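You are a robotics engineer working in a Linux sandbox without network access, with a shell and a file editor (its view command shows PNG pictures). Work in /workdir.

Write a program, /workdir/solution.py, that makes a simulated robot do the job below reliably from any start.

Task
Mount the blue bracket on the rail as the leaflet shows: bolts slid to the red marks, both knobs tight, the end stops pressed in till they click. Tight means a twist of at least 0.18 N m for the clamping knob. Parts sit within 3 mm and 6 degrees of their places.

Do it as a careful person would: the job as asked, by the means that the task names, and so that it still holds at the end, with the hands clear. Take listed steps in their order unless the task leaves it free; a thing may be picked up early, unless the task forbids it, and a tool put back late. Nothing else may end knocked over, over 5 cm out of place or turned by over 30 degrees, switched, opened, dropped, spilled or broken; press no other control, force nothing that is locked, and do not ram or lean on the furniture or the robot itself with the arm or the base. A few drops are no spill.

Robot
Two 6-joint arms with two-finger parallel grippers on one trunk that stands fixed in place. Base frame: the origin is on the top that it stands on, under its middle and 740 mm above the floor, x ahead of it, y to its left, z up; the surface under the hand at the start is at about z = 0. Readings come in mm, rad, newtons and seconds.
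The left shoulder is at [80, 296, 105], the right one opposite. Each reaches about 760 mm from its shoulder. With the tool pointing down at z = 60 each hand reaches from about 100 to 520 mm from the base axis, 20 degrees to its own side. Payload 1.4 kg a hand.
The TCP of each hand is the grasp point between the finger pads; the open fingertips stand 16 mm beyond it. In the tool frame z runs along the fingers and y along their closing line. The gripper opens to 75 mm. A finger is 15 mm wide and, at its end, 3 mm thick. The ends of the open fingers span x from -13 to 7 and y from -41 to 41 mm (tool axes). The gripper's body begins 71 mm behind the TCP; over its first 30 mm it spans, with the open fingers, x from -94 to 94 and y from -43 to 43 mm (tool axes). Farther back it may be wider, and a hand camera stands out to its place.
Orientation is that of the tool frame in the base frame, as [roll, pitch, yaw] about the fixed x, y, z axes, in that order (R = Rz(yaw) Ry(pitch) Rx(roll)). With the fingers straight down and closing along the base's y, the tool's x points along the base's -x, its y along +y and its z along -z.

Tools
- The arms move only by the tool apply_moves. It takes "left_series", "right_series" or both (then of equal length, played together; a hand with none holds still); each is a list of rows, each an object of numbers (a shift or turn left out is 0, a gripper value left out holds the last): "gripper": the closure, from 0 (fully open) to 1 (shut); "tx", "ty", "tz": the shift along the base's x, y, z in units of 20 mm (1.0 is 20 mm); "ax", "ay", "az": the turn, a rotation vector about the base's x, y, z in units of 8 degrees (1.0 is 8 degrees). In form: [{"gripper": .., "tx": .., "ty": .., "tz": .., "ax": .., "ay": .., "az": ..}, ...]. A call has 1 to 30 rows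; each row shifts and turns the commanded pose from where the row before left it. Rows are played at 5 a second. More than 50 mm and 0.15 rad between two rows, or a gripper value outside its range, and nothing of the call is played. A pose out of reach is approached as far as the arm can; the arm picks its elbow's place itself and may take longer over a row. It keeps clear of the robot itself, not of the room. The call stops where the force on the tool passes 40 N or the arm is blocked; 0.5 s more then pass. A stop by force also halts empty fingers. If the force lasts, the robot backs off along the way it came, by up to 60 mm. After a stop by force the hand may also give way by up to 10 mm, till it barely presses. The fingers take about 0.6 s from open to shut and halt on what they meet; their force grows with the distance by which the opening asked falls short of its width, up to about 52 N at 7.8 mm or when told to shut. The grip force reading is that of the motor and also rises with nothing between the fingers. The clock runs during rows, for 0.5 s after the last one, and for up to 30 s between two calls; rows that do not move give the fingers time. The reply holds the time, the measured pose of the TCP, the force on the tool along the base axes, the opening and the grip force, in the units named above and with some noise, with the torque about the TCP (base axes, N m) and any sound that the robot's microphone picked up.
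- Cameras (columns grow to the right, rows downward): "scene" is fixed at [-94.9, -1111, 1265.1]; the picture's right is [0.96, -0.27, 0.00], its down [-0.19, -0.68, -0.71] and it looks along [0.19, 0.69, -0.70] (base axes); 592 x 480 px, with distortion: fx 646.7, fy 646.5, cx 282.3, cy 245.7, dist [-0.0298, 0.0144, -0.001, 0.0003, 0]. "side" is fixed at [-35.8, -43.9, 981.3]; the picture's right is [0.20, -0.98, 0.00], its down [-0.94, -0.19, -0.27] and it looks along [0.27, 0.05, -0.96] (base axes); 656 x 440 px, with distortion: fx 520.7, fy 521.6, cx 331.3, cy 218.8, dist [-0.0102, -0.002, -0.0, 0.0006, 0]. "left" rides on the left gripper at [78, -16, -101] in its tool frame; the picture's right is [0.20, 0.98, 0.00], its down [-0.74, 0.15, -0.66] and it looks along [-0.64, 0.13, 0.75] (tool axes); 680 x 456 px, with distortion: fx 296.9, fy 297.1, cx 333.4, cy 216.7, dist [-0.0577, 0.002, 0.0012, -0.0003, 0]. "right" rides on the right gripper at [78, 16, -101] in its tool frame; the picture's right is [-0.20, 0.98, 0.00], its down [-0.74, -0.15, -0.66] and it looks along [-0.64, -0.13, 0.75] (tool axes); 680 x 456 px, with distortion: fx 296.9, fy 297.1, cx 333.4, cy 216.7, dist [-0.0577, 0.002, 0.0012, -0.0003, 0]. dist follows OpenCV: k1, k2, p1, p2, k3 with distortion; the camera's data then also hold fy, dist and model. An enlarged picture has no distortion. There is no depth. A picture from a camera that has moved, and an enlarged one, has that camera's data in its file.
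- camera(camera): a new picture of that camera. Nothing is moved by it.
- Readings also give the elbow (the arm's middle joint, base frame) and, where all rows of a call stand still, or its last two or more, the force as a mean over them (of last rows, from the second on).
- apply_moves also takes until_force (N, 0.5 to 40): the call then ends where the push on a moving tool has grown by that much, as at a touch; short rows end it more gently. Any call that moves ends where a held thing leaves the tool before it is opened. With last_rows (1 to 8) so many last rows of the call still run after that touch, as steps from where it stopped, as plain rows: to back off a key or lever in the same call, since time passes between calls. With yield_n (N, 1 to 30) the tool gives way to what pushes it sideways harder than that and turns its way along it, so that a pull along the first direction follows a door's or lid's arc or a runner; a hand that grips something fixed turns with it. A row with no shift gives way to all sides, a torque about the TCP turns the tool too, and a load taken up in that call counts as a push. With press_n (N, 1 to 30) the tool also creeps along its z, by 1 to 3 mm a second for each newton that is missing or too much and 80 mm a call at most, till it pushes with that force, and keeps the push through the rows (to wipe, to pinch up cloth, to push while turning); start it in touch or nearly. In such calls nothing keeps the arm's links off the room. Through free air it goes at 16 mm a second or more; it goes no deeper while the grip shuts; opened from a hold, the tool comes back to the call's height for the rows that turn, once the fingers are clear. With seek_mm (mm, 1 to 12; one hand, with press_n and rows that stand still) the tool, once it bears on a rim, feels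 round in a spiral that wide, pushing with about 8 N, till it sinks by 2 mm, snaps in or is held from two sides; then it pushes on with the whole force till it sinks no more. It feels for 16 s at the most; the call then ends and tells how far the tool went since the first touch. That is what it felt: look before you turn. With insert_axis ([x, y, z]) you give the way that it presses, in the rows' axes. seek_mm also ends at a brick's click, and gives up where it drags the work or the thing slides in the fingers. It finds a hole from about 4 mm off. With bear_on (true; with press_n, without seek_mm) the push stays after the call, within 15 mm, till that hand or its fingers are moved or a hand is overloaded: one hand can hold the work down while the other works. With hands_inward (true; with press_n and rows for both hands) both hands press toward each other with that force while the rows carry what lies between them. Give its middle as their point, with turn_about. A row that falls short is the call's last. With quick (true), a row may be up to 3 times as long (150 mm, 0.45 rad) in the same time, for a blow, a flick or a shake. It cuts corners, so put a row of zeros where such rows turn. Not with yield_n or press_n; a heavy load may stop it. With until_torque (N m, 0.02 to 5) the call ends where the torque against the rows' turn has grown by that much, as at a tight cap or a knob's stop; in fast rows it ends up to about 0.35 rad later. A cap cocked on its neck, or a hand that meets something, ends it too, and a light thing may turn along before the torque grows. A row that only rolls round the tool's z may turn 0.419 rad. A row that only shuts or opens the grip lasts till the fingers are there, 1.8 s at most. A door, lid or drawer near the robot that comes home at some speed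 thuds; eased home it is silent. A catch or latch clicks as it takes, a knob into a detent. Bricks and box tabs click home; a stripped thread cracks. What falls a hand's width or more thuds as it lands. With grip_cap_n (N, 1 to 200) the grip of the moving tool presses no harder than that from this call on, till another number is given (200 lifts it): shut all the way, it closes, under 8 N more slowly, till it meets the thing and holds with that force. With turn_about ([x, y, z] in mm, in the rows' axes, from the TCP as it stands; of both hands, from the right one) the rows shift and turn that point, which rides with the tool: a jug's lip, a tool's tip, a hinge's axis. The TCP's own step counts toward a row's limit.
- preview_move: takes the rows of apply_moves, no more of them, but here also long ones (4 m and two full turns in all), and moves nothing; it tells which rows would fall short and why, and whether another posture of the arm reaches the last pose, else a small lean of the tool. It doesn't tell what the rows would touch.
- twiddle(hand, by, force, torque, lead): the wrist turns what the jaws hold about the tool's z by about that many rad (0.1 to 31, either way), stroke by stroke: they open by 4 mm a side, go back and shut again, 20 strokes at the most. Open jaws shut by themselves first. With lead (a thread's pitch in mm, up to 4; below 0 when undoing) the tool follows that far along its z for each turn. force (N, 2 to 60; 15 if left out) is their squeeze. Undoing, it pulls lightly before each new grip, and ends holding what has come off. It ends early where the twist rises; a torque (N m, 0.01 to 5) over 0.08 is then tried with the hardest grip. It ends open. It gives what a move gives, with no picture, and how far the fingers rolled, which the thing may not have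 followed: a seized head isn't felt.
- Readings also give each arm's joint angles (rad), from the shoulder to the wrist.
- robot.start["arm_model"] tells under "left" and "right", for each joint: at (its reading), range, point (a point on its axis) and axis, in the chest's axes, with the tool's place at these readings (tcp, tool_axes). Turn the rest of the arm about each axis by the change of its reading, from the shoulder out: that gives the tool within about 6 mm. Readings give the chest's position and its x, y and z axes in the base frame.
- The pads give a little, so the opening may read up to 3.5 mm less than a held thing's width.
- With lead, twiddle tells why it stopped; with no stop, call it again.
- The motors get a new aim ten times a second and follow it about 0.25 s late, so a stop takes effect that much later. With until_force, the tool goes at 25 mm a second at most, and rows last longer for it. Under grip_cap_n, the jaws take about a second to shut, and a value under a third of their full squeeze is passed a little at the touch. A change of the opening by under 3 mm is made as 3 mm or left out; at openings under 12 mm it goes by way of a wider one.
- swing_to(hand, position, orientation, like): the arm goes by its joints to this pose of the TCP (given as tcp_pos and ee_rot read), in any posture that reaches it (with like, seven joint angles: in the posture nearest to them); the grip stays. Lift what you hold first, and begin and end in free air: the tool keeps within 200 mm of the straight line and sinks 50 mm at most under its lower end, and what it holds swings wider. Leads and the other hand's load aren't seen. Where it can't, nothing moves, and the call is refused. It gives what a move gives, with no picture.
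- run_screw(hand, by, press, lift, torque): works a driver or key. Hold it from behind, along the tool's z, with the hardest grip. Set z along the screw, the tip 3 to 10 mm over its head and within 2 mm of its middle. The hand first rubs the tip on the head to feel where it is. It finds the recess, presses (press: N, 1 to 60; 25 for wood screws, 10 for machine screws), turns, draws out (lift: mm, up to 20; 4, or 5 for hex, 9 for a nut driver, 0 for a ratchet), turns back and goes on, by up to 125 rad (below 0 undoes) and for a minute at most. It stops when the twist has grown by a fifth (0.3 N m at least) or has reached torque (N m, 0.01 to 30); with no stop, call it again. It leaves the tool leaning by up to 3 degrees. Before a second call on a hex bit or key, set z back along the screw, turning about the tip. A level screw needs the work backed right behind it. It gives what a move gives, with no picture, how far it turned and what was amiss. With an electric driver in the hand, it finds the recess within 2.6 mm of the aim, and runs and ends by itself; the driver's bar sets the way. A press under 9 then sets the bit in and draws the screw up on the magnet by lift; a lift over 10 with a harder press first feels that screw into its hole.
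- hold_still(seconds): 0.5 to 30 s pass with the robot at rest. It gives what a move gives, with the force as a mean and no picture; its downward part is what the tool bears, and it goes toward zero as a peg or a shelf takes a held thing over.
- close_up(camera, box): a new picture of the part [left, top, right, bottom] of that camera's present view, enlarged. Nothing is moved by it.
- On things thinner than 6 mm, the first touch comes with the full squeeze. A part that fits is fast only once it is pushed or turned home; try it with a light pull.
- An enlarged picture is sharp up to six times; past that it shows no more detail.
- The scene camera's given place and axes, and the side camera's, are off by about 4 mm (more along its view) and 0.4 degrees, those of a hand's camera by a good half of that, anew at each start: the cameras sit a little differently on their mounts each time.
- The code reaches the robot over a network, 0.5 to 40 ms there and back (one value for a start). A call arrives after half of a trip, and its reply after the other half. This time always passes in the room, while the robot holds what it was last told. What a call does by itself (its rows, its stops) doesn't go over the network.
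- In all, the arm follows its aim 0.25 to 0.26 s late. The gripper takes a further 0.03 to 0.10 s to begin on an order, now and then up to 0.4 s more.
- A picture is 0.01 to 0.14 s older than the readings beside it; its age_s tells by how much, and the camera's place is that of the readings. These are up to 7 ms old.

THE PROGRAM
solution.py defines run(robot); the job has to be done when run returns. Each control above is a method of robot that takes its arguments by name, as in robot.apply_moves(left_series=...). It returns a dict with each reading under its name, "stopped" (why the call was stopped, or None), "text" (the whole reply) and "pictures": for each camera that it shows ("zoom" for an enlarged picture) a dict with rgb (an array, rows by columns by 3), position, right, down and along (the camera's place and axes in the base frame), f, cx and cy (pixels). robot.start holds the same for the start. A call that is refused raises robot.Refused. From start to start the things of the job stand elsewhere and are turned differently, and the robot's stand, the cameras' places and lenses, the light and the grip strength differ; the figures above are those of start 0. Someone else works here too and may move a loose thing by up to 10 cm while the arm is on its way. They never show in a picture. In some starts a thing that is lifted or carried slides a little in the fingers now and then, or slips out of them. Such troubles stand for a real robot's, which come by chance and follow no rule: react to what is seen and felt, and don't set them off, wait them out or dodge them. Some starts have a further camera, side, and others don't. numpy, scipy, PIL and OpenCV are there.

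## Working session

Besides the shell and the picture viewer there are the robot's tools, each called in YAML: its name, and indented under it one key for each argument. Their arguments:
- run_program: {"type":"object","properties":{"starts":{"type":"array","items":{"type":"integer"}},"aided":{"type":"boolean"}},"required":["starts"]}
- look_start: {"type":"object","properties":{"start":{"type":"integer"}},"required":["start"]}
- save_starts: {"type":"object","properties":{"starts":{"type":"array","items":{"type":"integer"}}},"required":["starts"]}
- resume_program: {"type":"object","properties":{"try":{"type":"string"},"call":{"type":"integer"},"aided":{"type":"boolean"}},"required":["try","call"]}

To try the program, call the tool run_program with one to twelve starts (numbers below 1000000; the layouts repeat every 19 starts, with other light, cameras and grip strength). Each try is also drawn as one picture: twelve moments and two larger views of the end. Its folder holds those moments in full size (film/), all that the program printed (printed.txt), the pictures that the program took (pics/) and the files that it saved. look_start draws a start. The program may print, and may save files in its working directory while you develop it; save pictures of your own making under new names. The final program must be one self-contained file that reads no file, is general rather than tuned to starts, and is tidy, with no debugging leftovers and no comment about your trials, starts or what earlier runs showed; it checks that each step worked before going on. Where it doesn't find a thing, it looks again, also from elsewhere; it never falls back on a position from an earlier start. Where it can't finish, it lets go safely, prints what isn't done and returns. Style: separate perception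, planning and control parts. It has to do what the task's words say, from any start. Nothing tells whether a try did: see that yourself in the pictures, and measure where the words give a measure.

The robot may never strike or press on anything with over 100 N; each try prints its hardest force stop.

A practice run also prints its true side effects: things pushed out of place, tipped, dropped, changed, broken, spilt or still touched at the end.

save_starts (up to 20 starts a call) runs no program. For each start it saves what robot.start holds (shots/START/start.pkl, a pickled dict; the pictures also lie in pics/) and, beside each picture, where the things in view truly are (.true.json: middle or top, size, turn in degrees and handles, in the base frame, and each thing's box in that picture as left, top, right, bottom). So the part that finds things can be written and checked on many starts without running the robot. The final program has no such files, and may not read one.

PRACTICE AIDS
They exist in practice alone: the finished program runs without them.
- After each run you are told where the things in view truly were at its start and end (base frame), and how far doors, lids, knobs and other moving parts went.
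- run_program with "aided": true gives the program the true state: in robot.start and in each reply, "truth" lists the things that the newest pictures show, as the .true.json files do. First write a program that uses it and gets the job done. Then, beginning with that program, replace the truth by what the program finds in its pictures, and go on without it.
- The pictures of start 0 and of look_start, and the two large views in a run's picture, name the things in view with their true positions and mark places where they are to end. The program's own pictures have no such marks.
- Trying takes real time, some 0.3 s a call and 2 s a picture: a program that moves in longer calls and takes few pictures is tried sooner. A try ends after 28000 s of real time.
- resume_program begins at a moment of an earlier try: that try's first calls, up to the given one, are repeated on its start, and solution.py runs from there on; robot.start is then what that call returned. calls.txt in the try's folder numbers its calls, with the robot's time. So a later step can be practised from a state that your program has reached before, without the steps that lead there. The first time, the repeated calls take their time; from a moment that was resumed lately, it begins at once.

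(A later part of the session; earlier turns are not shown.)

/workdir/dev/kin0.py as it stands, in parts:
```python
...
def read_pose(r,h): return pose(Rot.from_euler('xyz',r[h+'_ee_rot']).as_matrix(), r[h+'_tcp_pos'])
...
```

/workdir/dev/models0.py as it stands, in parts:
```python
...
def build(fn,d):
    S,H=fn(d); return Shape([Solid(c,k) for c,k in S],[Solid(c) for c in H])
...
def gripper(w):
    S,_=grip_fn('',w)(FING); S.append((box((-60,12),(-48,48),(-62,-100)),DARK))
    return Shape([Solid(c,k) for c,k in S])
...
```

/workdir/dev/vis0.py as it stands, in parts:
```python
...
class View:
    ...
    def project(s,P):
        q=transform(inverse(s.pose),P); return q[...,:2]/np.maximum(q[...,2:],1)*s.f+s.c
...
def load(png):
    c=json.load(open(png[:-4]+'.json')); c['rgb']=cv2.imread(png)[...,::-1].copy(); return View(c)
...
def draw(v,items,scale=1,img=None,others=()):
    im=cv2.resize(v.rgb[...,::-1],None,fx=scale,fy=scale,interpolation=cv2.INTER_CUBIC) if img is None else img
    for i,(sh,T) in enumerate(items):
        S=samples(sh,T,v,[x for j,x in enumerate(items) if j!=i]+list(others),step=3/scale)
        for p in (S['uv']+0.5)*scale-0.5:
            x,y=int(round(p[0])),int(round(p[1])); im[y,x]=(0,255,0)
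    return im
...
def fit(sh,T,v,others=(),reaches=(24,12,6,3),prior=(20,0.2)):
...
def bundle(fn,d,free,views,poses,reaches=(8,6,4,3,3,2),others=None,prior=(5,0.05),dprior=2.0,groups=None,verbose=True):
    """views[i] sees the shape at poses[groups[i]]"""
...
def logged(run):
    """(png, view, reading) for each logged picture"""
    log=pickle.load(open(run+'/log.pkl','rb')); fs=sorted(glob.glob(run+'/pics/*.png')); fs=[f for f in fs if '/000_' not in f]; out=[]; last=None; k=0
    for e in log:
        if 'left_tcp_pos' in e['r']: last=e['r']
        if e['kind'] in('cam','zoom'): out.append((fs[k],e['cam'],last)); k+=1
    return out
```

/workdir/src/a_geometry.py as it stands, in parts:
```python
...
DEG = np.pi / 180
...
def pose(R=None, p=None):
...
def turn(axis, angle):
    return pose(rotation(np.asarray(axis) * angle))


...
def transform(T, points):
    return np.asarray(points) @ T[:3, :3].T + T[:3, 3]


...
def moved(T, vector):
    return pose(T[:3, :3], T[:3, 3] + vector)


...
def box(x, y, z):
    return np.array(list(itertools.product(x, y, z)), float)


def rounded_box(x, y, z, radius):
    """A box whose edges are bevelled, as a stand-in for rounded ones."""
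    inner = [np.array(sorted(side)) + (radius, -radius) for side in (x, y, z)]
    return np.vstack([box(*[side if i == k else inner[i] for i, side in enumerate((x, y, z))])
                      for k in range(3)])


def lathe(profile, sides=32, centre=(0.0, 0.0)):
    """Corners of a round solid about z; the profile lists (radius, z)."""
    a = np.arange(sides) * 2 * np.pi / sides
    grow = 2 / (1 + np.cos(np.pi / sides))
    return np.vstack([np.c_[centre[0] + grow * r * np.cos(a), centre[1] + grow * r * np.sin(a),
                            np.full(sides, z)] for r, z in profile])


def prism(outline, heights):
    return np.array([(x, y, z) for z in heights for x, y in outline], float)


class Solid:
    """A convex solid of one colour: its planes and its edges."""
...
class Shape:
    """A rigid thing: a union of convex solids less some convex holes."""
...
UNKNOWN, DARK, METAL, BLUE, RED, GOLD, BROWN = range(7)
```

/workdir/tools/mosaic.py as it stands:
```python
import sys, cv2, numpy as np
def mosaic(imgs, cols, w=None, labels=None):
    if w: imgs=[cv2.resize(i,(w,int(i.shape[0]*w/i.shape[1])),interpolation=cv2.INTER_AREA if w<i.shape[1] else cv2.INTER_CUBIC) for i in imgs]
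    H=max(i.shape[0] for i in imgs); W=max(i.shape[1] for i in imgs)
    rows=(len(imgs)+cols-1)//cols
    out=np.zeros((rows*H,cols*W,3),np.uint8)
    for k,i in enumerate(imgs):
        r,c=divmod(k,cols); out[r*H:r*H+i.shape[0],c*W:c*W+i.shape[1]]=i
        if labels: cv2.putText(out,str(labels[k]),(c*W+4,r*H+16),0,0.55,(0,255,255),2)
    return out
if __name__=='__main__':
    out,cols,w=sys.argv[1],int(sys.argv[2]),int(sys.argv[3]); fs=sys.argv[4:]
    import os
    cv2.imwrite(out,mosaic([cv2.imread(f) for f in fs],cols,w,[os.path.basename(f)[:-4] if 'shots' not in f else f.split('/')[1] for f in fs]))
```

View /workdir/view/m.png

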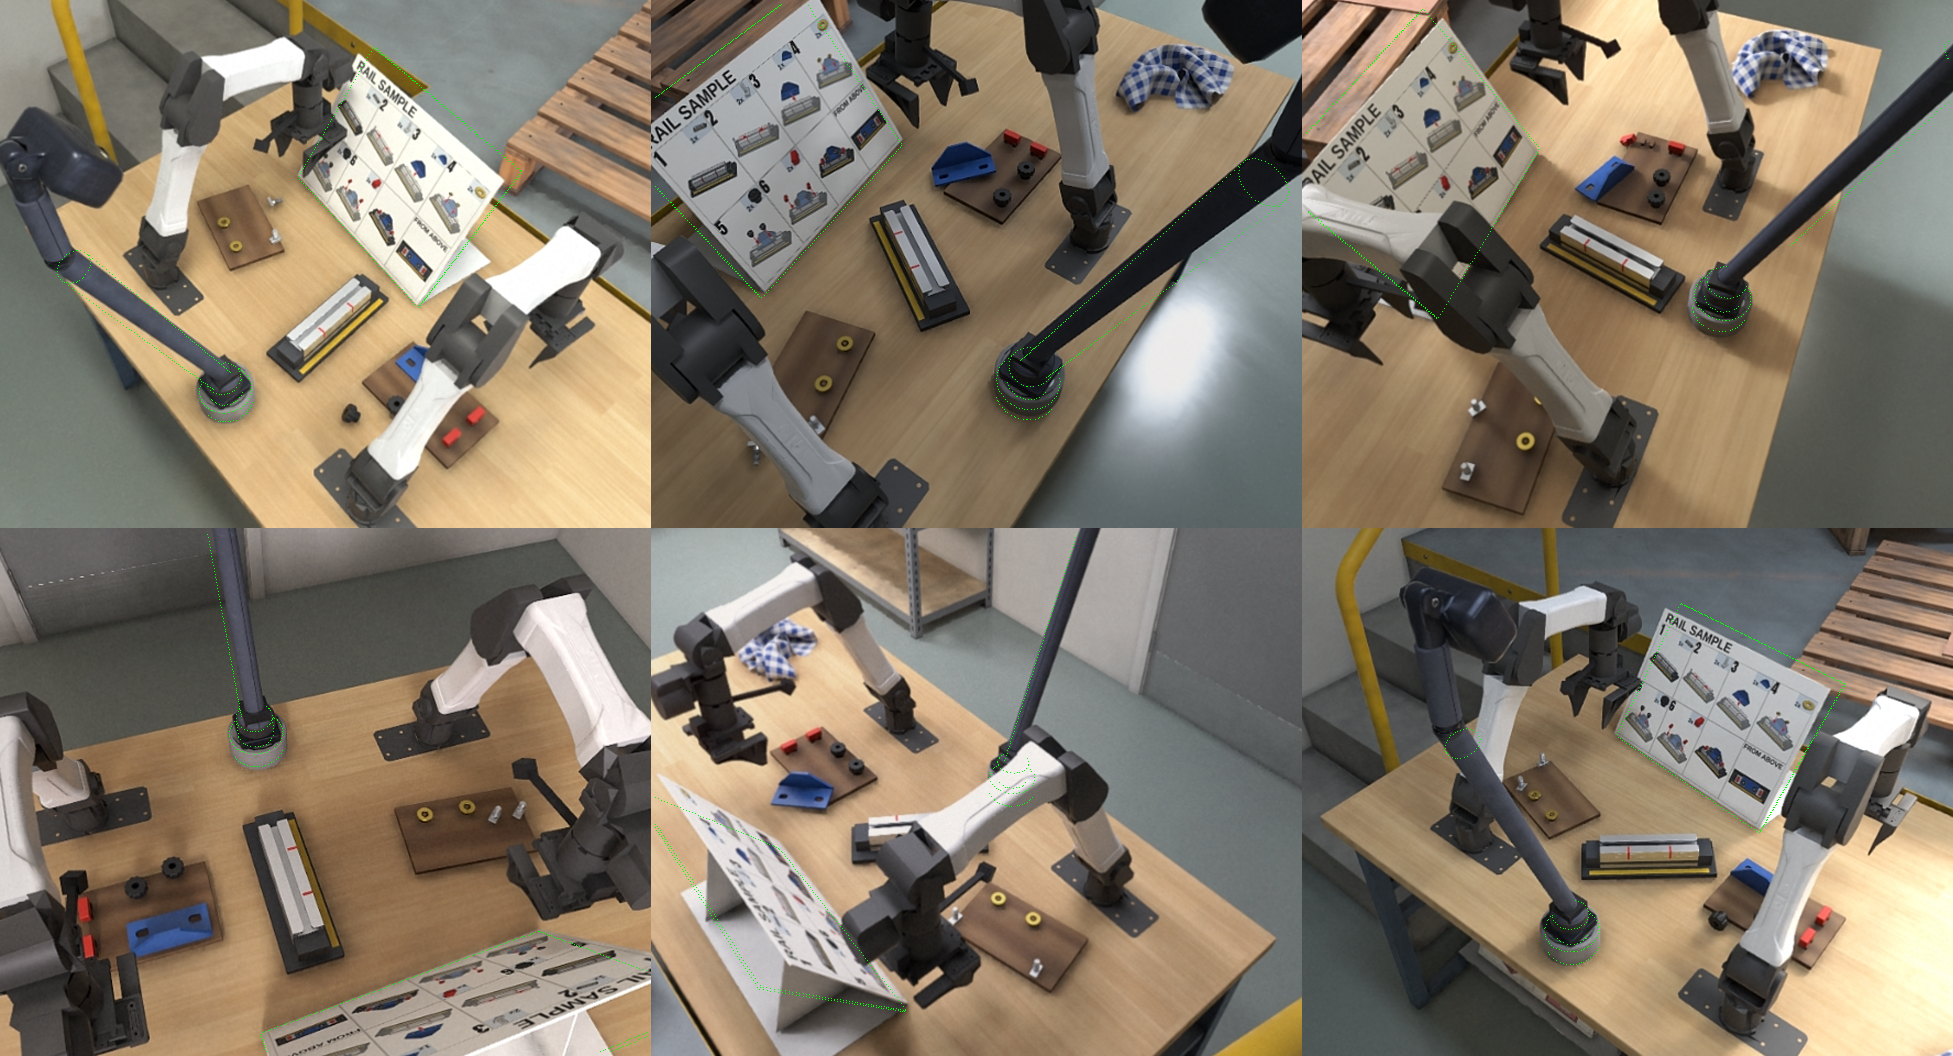

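```bash
cd /workdir
cat > src/b_shapes.py <<'E'


def make_rail():
    """Origin under the middle of the base, x along the slot, the yellow stripe towards -y."""
    solids = [Solid(rounded_box((-124.8, 124.8), (-42.2, 42.2), (0, 14.3), 1.6), DARK),
              Solid(box((-110, 110), (-39, -28.8), (13, 14.35)), GOLD),
              *[Solid(box((s * SLOT_END, s * 115.7), (-22.3, 22.3), (13, SLOT_FLOOR)), DARK) for s in SIDES],
              Solid(box((-SLOT_END, SLOT_END), (-22.4, 22.4), (13, SLOT_FLOOR)), METAL)]
    for s in SIDES:
        lip = [(e * x, s * y) for e in SIDES for x, y in ((SLOT_END, 22.4), (SLOT_END, 7.5), (86, 5.5))]
        solids += [Solid(box((-SLOT_END, SLOT_END), (s * 14.3, s * 22.4), (SLOT_FLOOR - 1, 50)), METAL),
                   Solid(prism(lip, (49.75, RAIL_TOP)), METAL)]
    solids += [Solid(box((s * MARK - 2, s * MARK + 2), (-22.45, -7.5), (53, RAIL_TOP + 0.05)), RED) for s in SIDES]
    return Shape(solids)


def make_fingers(opening):
    """In the tool frame. Each row: z, the span in x, the inner and the outer face in y."""
    rows = [(16, -2.8, 1.2, 0, 1.6), (14.5, -7.8, 5.2, 0, 2.6), (-2.3, -21.5, 4.4, 0, 5.8),
            (-20, -36, 6.4, 1.1, 9), (-35, -48, 7.5, 1.9, 15), (-48, -62.5, 7.1, 2.6, 20.4),
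            (-57, -92, 6, 3, 25), (-70, -92, 6, 2.5, 22)]
    solids = []
    for s in SIDES:
        cuts = [box((x0, x1), s * (opening / 2 + np.array([y0, y1])), (z,)) for z, x0, x1, y0, y1 in rows]
        solids += [Solid(np.vstack(pair), DARK) for pair in zip(cuts, cuts[1:])]
    return solids
E
cat > dev/models1.py <<'E'
from a_geometry import *
BOLT=dict(hx=6.5,hy=12,hz=7,hr=0.5,r=5,top=32,ch=2,rt=3.5)
def bolt(d):
    g=type('D',(),d)
    return [(rounded_box((-g.hx,g.hx),(-g.hy,g.hy),(0,g.hz),g.hr),METAL),(lathe([(g.r,g.hz-1),(g.r,g.top-g.ch),(g.rt,g.top)],24),METAL)],[]
WASHER=dict(r=12,h=4,b=0.3,hole=5.5)
def washer(d):
    g=type('D',(),d)
    return [(lathe([(g.r-g.b,0),(g.r,g.b),(g.r,g.h-g.b),(g.r-g.b,g.h)]),GOLD)],[lathe([(g.hole,-0.01),(g.hole,g.h+0.01)],24)]
KNOB=dict(r=16,tip=0.06,hub=9,hz=10,sz=13,top=24,hole=5.3,b=0.5)
def knob(d):
    g=type('D',(),d); S=[(lathe([(g.hub,0),(g.hub,g.hz+1)],24),DARK)]
    for k in (0,1):
        a=(np.arange(6)*60+30*k)[:,None]*DEG+(-g.tip,g.tip); ring=np.c_[np.cos(a).ravel(),np.sin(a).ravel()]
        S.append((np.vstack([prism(ring*r,(z,)) for r,z in ((g.hub,g.hz),(g.r,g.sz),(g.r,g.top-g.b),(g.r-g.b,g.top))]),DARK))
    return S,[lathe([(g.hole,-0.01),(g.hole,g.top+0.01)],24)]
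STOP=dict(x=7,y=16,h=14,r=0.8,tx=6,ty=5,t0=5,t1=8,bx=5,by=3.5)
def stop(d):
    g=type('D',(),d)
    return [(np.vstack([box((-g.tx,g.tx),(-g.ty,g.ty),(1,-g.t0)),box((-g.bx,g.bx),(-g.by,g.by),(-g.t1,))]),RED),(rounded_box((-g.x,g.x),(-g.y,g.y),(0,g.h),g.r),RED)],[]
BRACKET=dict(x=58,y0=20.5,y1=26.5,y2=31.5,t=5,h=46,tx=18,sh=9,hx=38,hl=9.5,hw=6.3,hr=4)
def bracket(d):
    g=type('D',(),d)
    wall=[(s*x,y,z) for s in(-1,1) for x,z in((g.x,0),(g.x,g.sh),(g.tx,g.h)) for y in(g.y1,g.y2)]
    a=np.linspace(0,np.pi/2,4); q=np.c_[g.hl-g.hr+g.hr*np.cos(a),g.hw-g.hr+g.hr*np.sin(a)]; hole=np.vstack([q*(i,j) for i in(-1,1) for j in(-1,1)])
    return [(box((-g.x,g.x),(-g.y0,g.y2),(0,g.t)),BLUE),(np.array(wall,float),BLUE)],[prism(hole+(s*g.hx,0),(-0.01,g.t+0.01)) for s in(-1,1)]
E
cat > dev/t10.py <<'E'
import sys; sys.path.insert(0,'/workdir/dev'); sys.path.insert(0,'/workdir/tools')
from vis0 import *
from models1 import *
from mosaic import mosaic
from scipy.special import expit
def cls(v,c):
    r,g,b=np.moveaxis(np.log(v.img+8),-1,0); w=r-b; h=r-2*g+b; w0=np.median(w); lv=v.img.max(2)
    if c==RED: return expit((h-.35)/.06)
    if c==BLUE: return expit((-w-.2)/.06)
    if c==GOLD: return expit((-h-.4)/.05)
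    n=expit((w0*.6-abs(w))/.05)
    return n*expit((lv-70)/10) if c==METAL else n*(.6+.4*expit((100-lv)/10))
def search(sh,rests,c0,v,col,R=26,res=0.75):
    o=v.pose[:3,3]; h=c0[2]; g=np.arange(-R-sh.radius*1.4,R+sh.radius*1.4,res); X_,Y_=np.meshgrid(g,g)
    uv=v.project(np.dstack([X_+c0[0],Y_+c0[1],0*X_+h])).astype(np.float32); M=cv2.remap(cls(v,col).astype(np.float32)-.45,uv[...,0],uv[...,1],cv2.INTER_LINEAR)
    n=int(2*sh.radius*1.4/res); out=[]
    for T0 in rests:
        for yaw in np.arange(0,360,7.5):
            T=turn(Z,yaw*DEG)@T0; T=moved(T,c0-transform(T,sh.centre)); t=np.zeros((n,n),np.float32)
            for s in sh.solids:
                P=transform(T,s.corners); P=o+(P-o)*((h-o[2])/(P[:,2:]-o[2])); cv2.fillConvexPoly(t,cv2.convexHull(np.int32(((P[:,:2]-c0[:2])/res+n/2)*16)),1,shift=4)
            _,m,_,at=cv2.minMaxLoc(cv2.matchTemplate(M,t,cv2.TM_CCORR)); out.append((m,moved(T,np.r_[g[0]+(np.array(at)+n/2)*res,0])))
    return sorted(out,key=lambda a:-a[0])
K={'short slot bolt':(bolt,BOLT,METAL),'gold washer':(washer,WASHER,GOLD),'clamping knob':(knob,KNOB,DARK),'end stop':(stop,STOP,RED),'angle bracket':(bracket,BRACKET,BLUE)}
res=[]
for run in ('runs/011_start8','runs/011_start13'):
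    log=[e for e in pickle.load(open(run+'/log.pkl','rb')) if e['kind']=='zoom']
    for (f,c,r),e in zip(logged(run),log):
        t=e['thing']; fn,d,col=K[t['name']]; sh=build(fn,d); v=load(f); oth=[(__import__('models0').gripper(75),read_pose(r,c))]
        H=search(sh,[turn(Y,t['tilt']*DEG)],np.array(t['centre']),v,col,R=20)
        best=max((fit(sh,T,v,oth,(14,8,5,3),prior=(5,.1)) for m,T in H[:12]),key=lambda a:a[1])
        res.append((t['name'],f,best[0],oth)); print(t['name'],f[-12:],round(best[1],2))
pickle.dump(res,open('dev/parts0.pkl','wb'))
def crop(v,sh,T,oth,s=1):
    im=draw(v,[(sh,T)],1,others=oth); c=v.project(transform(T,sh.centre)); r=int(sh.radius*v.f/np.linalg.norm(T[:3,3]-v.pose[:3,3])*1.15)
    return cv2.resize(cv2.getRectSubPix(im,(2*r,2*r),tuple(map(float,c))),(250,250),interpolation=cv2.INTER_AREA)
ims=[crop(load(f),build(*K[n][:2]),T,oth) for n,f,T,oth in res]
cv2.imwrite('view/m.png',np.vstack([np.hstack(ims[i:i+7]) for i in range(0,42,7)]))
E
time python dev/t10.py | tr '\n' ';'
```

```text
short slot bolt 003_zoom.png 0.55;short slot bolt 008_zoom.png 0.65;short slot bolt 013_zoom.png 0.63;gold washer 018_zoom.png 0.61;gold washer 023_zoom.png 0.58;gold washer 028_zoom.png 0.52;clamping knob 033_zoom.png 0.44;clamping knob 038_zoom.png 0.4;clamping knob 043_zoom.png 0.38;angle bracket 048_zoom.png 0.64;angle bracket 053_zoom.png 0.59;angle bracket 058_zoom.png 0.64;clamping knob 062_zoom.png 0.57;clamping knob 068_zoom.png 0.45;clamping knob 072_zoom.png 0.58;end stop 077_zoom.png 0.68;end stop 083_zoom.png 0.73;end stop 087_zoom.png 0.64;end stop 092_zoom.png 0.54;end stop 097_zoom.png 0.49;end stop 102_zoom.png 0.66;short slot bolt 003_zoom.png 0.62;short slot bolt 008_zoom.png 0.49;short slot bolt 013_zoom.png 0.52;gold washer 017_zoom.png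 0.48;gold washer 023_zoom.png 0.48;gold washer 027_zoom.png 0.55;short slot bolt 032_zoom.png 0.72;short slot bolt 038_zoom.png 0.55;short slot bolt 042_zoom.png 0.68;clamping knob 047_zoom.png 0.34;clamping knob 052_zoom.png 0.33;clamping knob 057_zoom.png 0.47;angle bracket 062_zoom.png 0.64;angle bracket 067_zoom.png 0.63;angle bracket 072_zoom.png 0.61;clamping knob 076_zoom.png 0.54;clamping knob 082_zoom.png 0.36;clamping knob 086_zoom.png 0.29;end stop 091_zoom.png 0.68;end stop 097_zoom.png 0.63;end stop 101_zoom.png 0.67;
real	0m12.762s
user	0m12.396s
sys	0m0.241s
```

View /workdir/view/m.png

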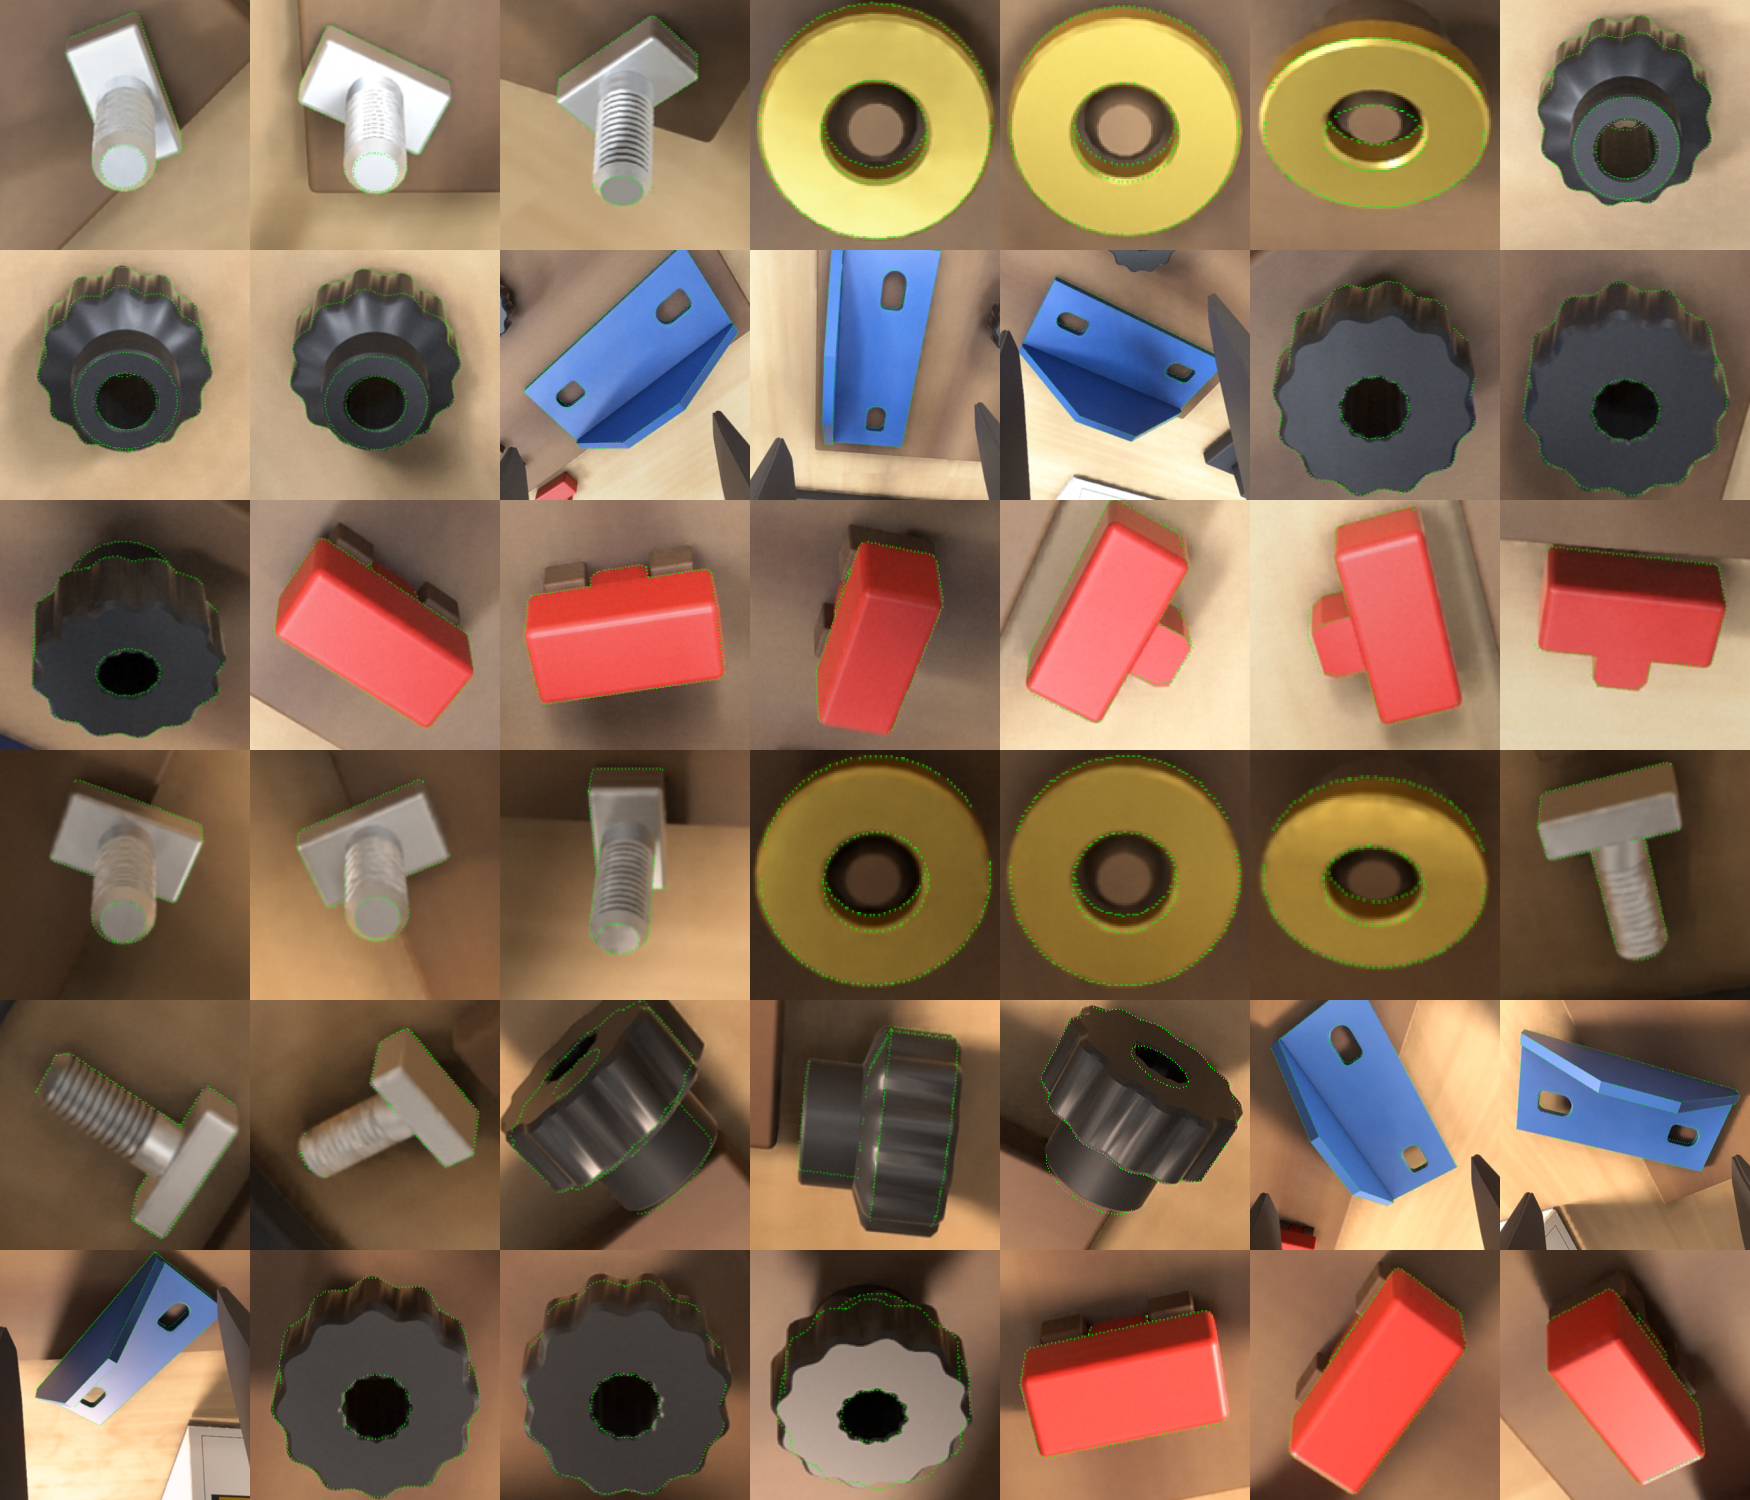

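```bash
cd /workdir && python - <<'E'
import re
s=open('dev/models1.py').read()
s=s.replace("rounded_box((-g.hx,g.hx),(-g.hy,g.hy),(0,g.hz),g.hr)","box((-g.hx,g.hx),(-g.hy,g.hy),(0,g.hz))")
s=s.replace("lathe([(g.r-g.b,0),(g.r,g.b),(g.r,g.h-g.b),(g.r-g.b,g.h)])","lathe([(g.r,0),(g.r,g.h)])")
s=s.replace("(g.r,g.top-g.b),(g.r-g.b,g.top)","(g.r,g.top)")
open('dev/models1.py','w').write(s)
s=open('dev/t10.py').read()
s=s.replace("[turn(Y,t['tilt']*DEG)]","[turn(Y,t['tilt']*DEG)@turn(Z,15*DEG*(t['tilt']==90 and 'knob' in t['name']))]").replace("H[:12]","H[:20]")
s+='''
for n,free in (('short slot bolt','hx hz r top ch rt'),('gold washer','h hole'),('clamping knob','tip hub hz sz top hole'),('end stop','x h r tx ty t0 t1 bx by'),('angle bracket','y0 y1 y2 t h tx sh hx hl hw hr')):
    R=[x for x in res if x[0]==n]; print('\\n',n)
    d,P=bundle(K[n][0],K[n][1],free.split(),[load(x[1]) for x in R],[x[2] for x in R],others=[x[3] for x in R],reaches=(8,6,4,4,3,3,3))
'''
open('dev/t10.py','w').write(s)
E
python dev/t10.py | tail -20
```

```text
 short slot bolt
hx=6.45(0.04) hz=6.60(0.10) r=5.10(0.06) top=32.88(0.30) ch=2.15(0.29) rt=3.68(0.06)
[0.62 0.65 0.64 0.57 0.56 0.46 0.64 0.6  0.6 ]

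 gold washer
h=2.83(0.11) hole=5.16(0.04)
[0.67 0.66 0.72 0.68 0.65 0.69]

 clamping knob
tip=0.03(0.00) hub=9.62(0.05) hz=8.54(0.15) sz=11.50(0.10) top=23.39(0.12) hole=5.35(0.04)
[0.54 0.53 0.51 0.53 0.44 0.5  0.56 0.59 0.3  0.53 0.44 0.5 ]

 end stop
x=6.97(0.07) h=14.87(0.22) r=0.95(0.14) tx=6.00(0.25) ty=5.09(0.10) t0=4.79(0.60) t1=7.16(0.18) bx=6.03(0.19) by=3.93(0.27)
[0.68 0.72 0.68 0.67 0.67 0.69 0.65 0.72 0.7 ]

 angle bracket
y0=19.93(0.08) y1=26.58(0.11) y2=31.72(0.11) t=4.44(0.20) h=45.16(0.40) tx=18.04(0.24) sh=7.64(0.30) hx=38.01(0.09) hl=9.00(0.11) hw=5.87(0.07) hr=3.71(0.36)
[0.74 0.68 0.78 0.7  0.71 0.65]
```

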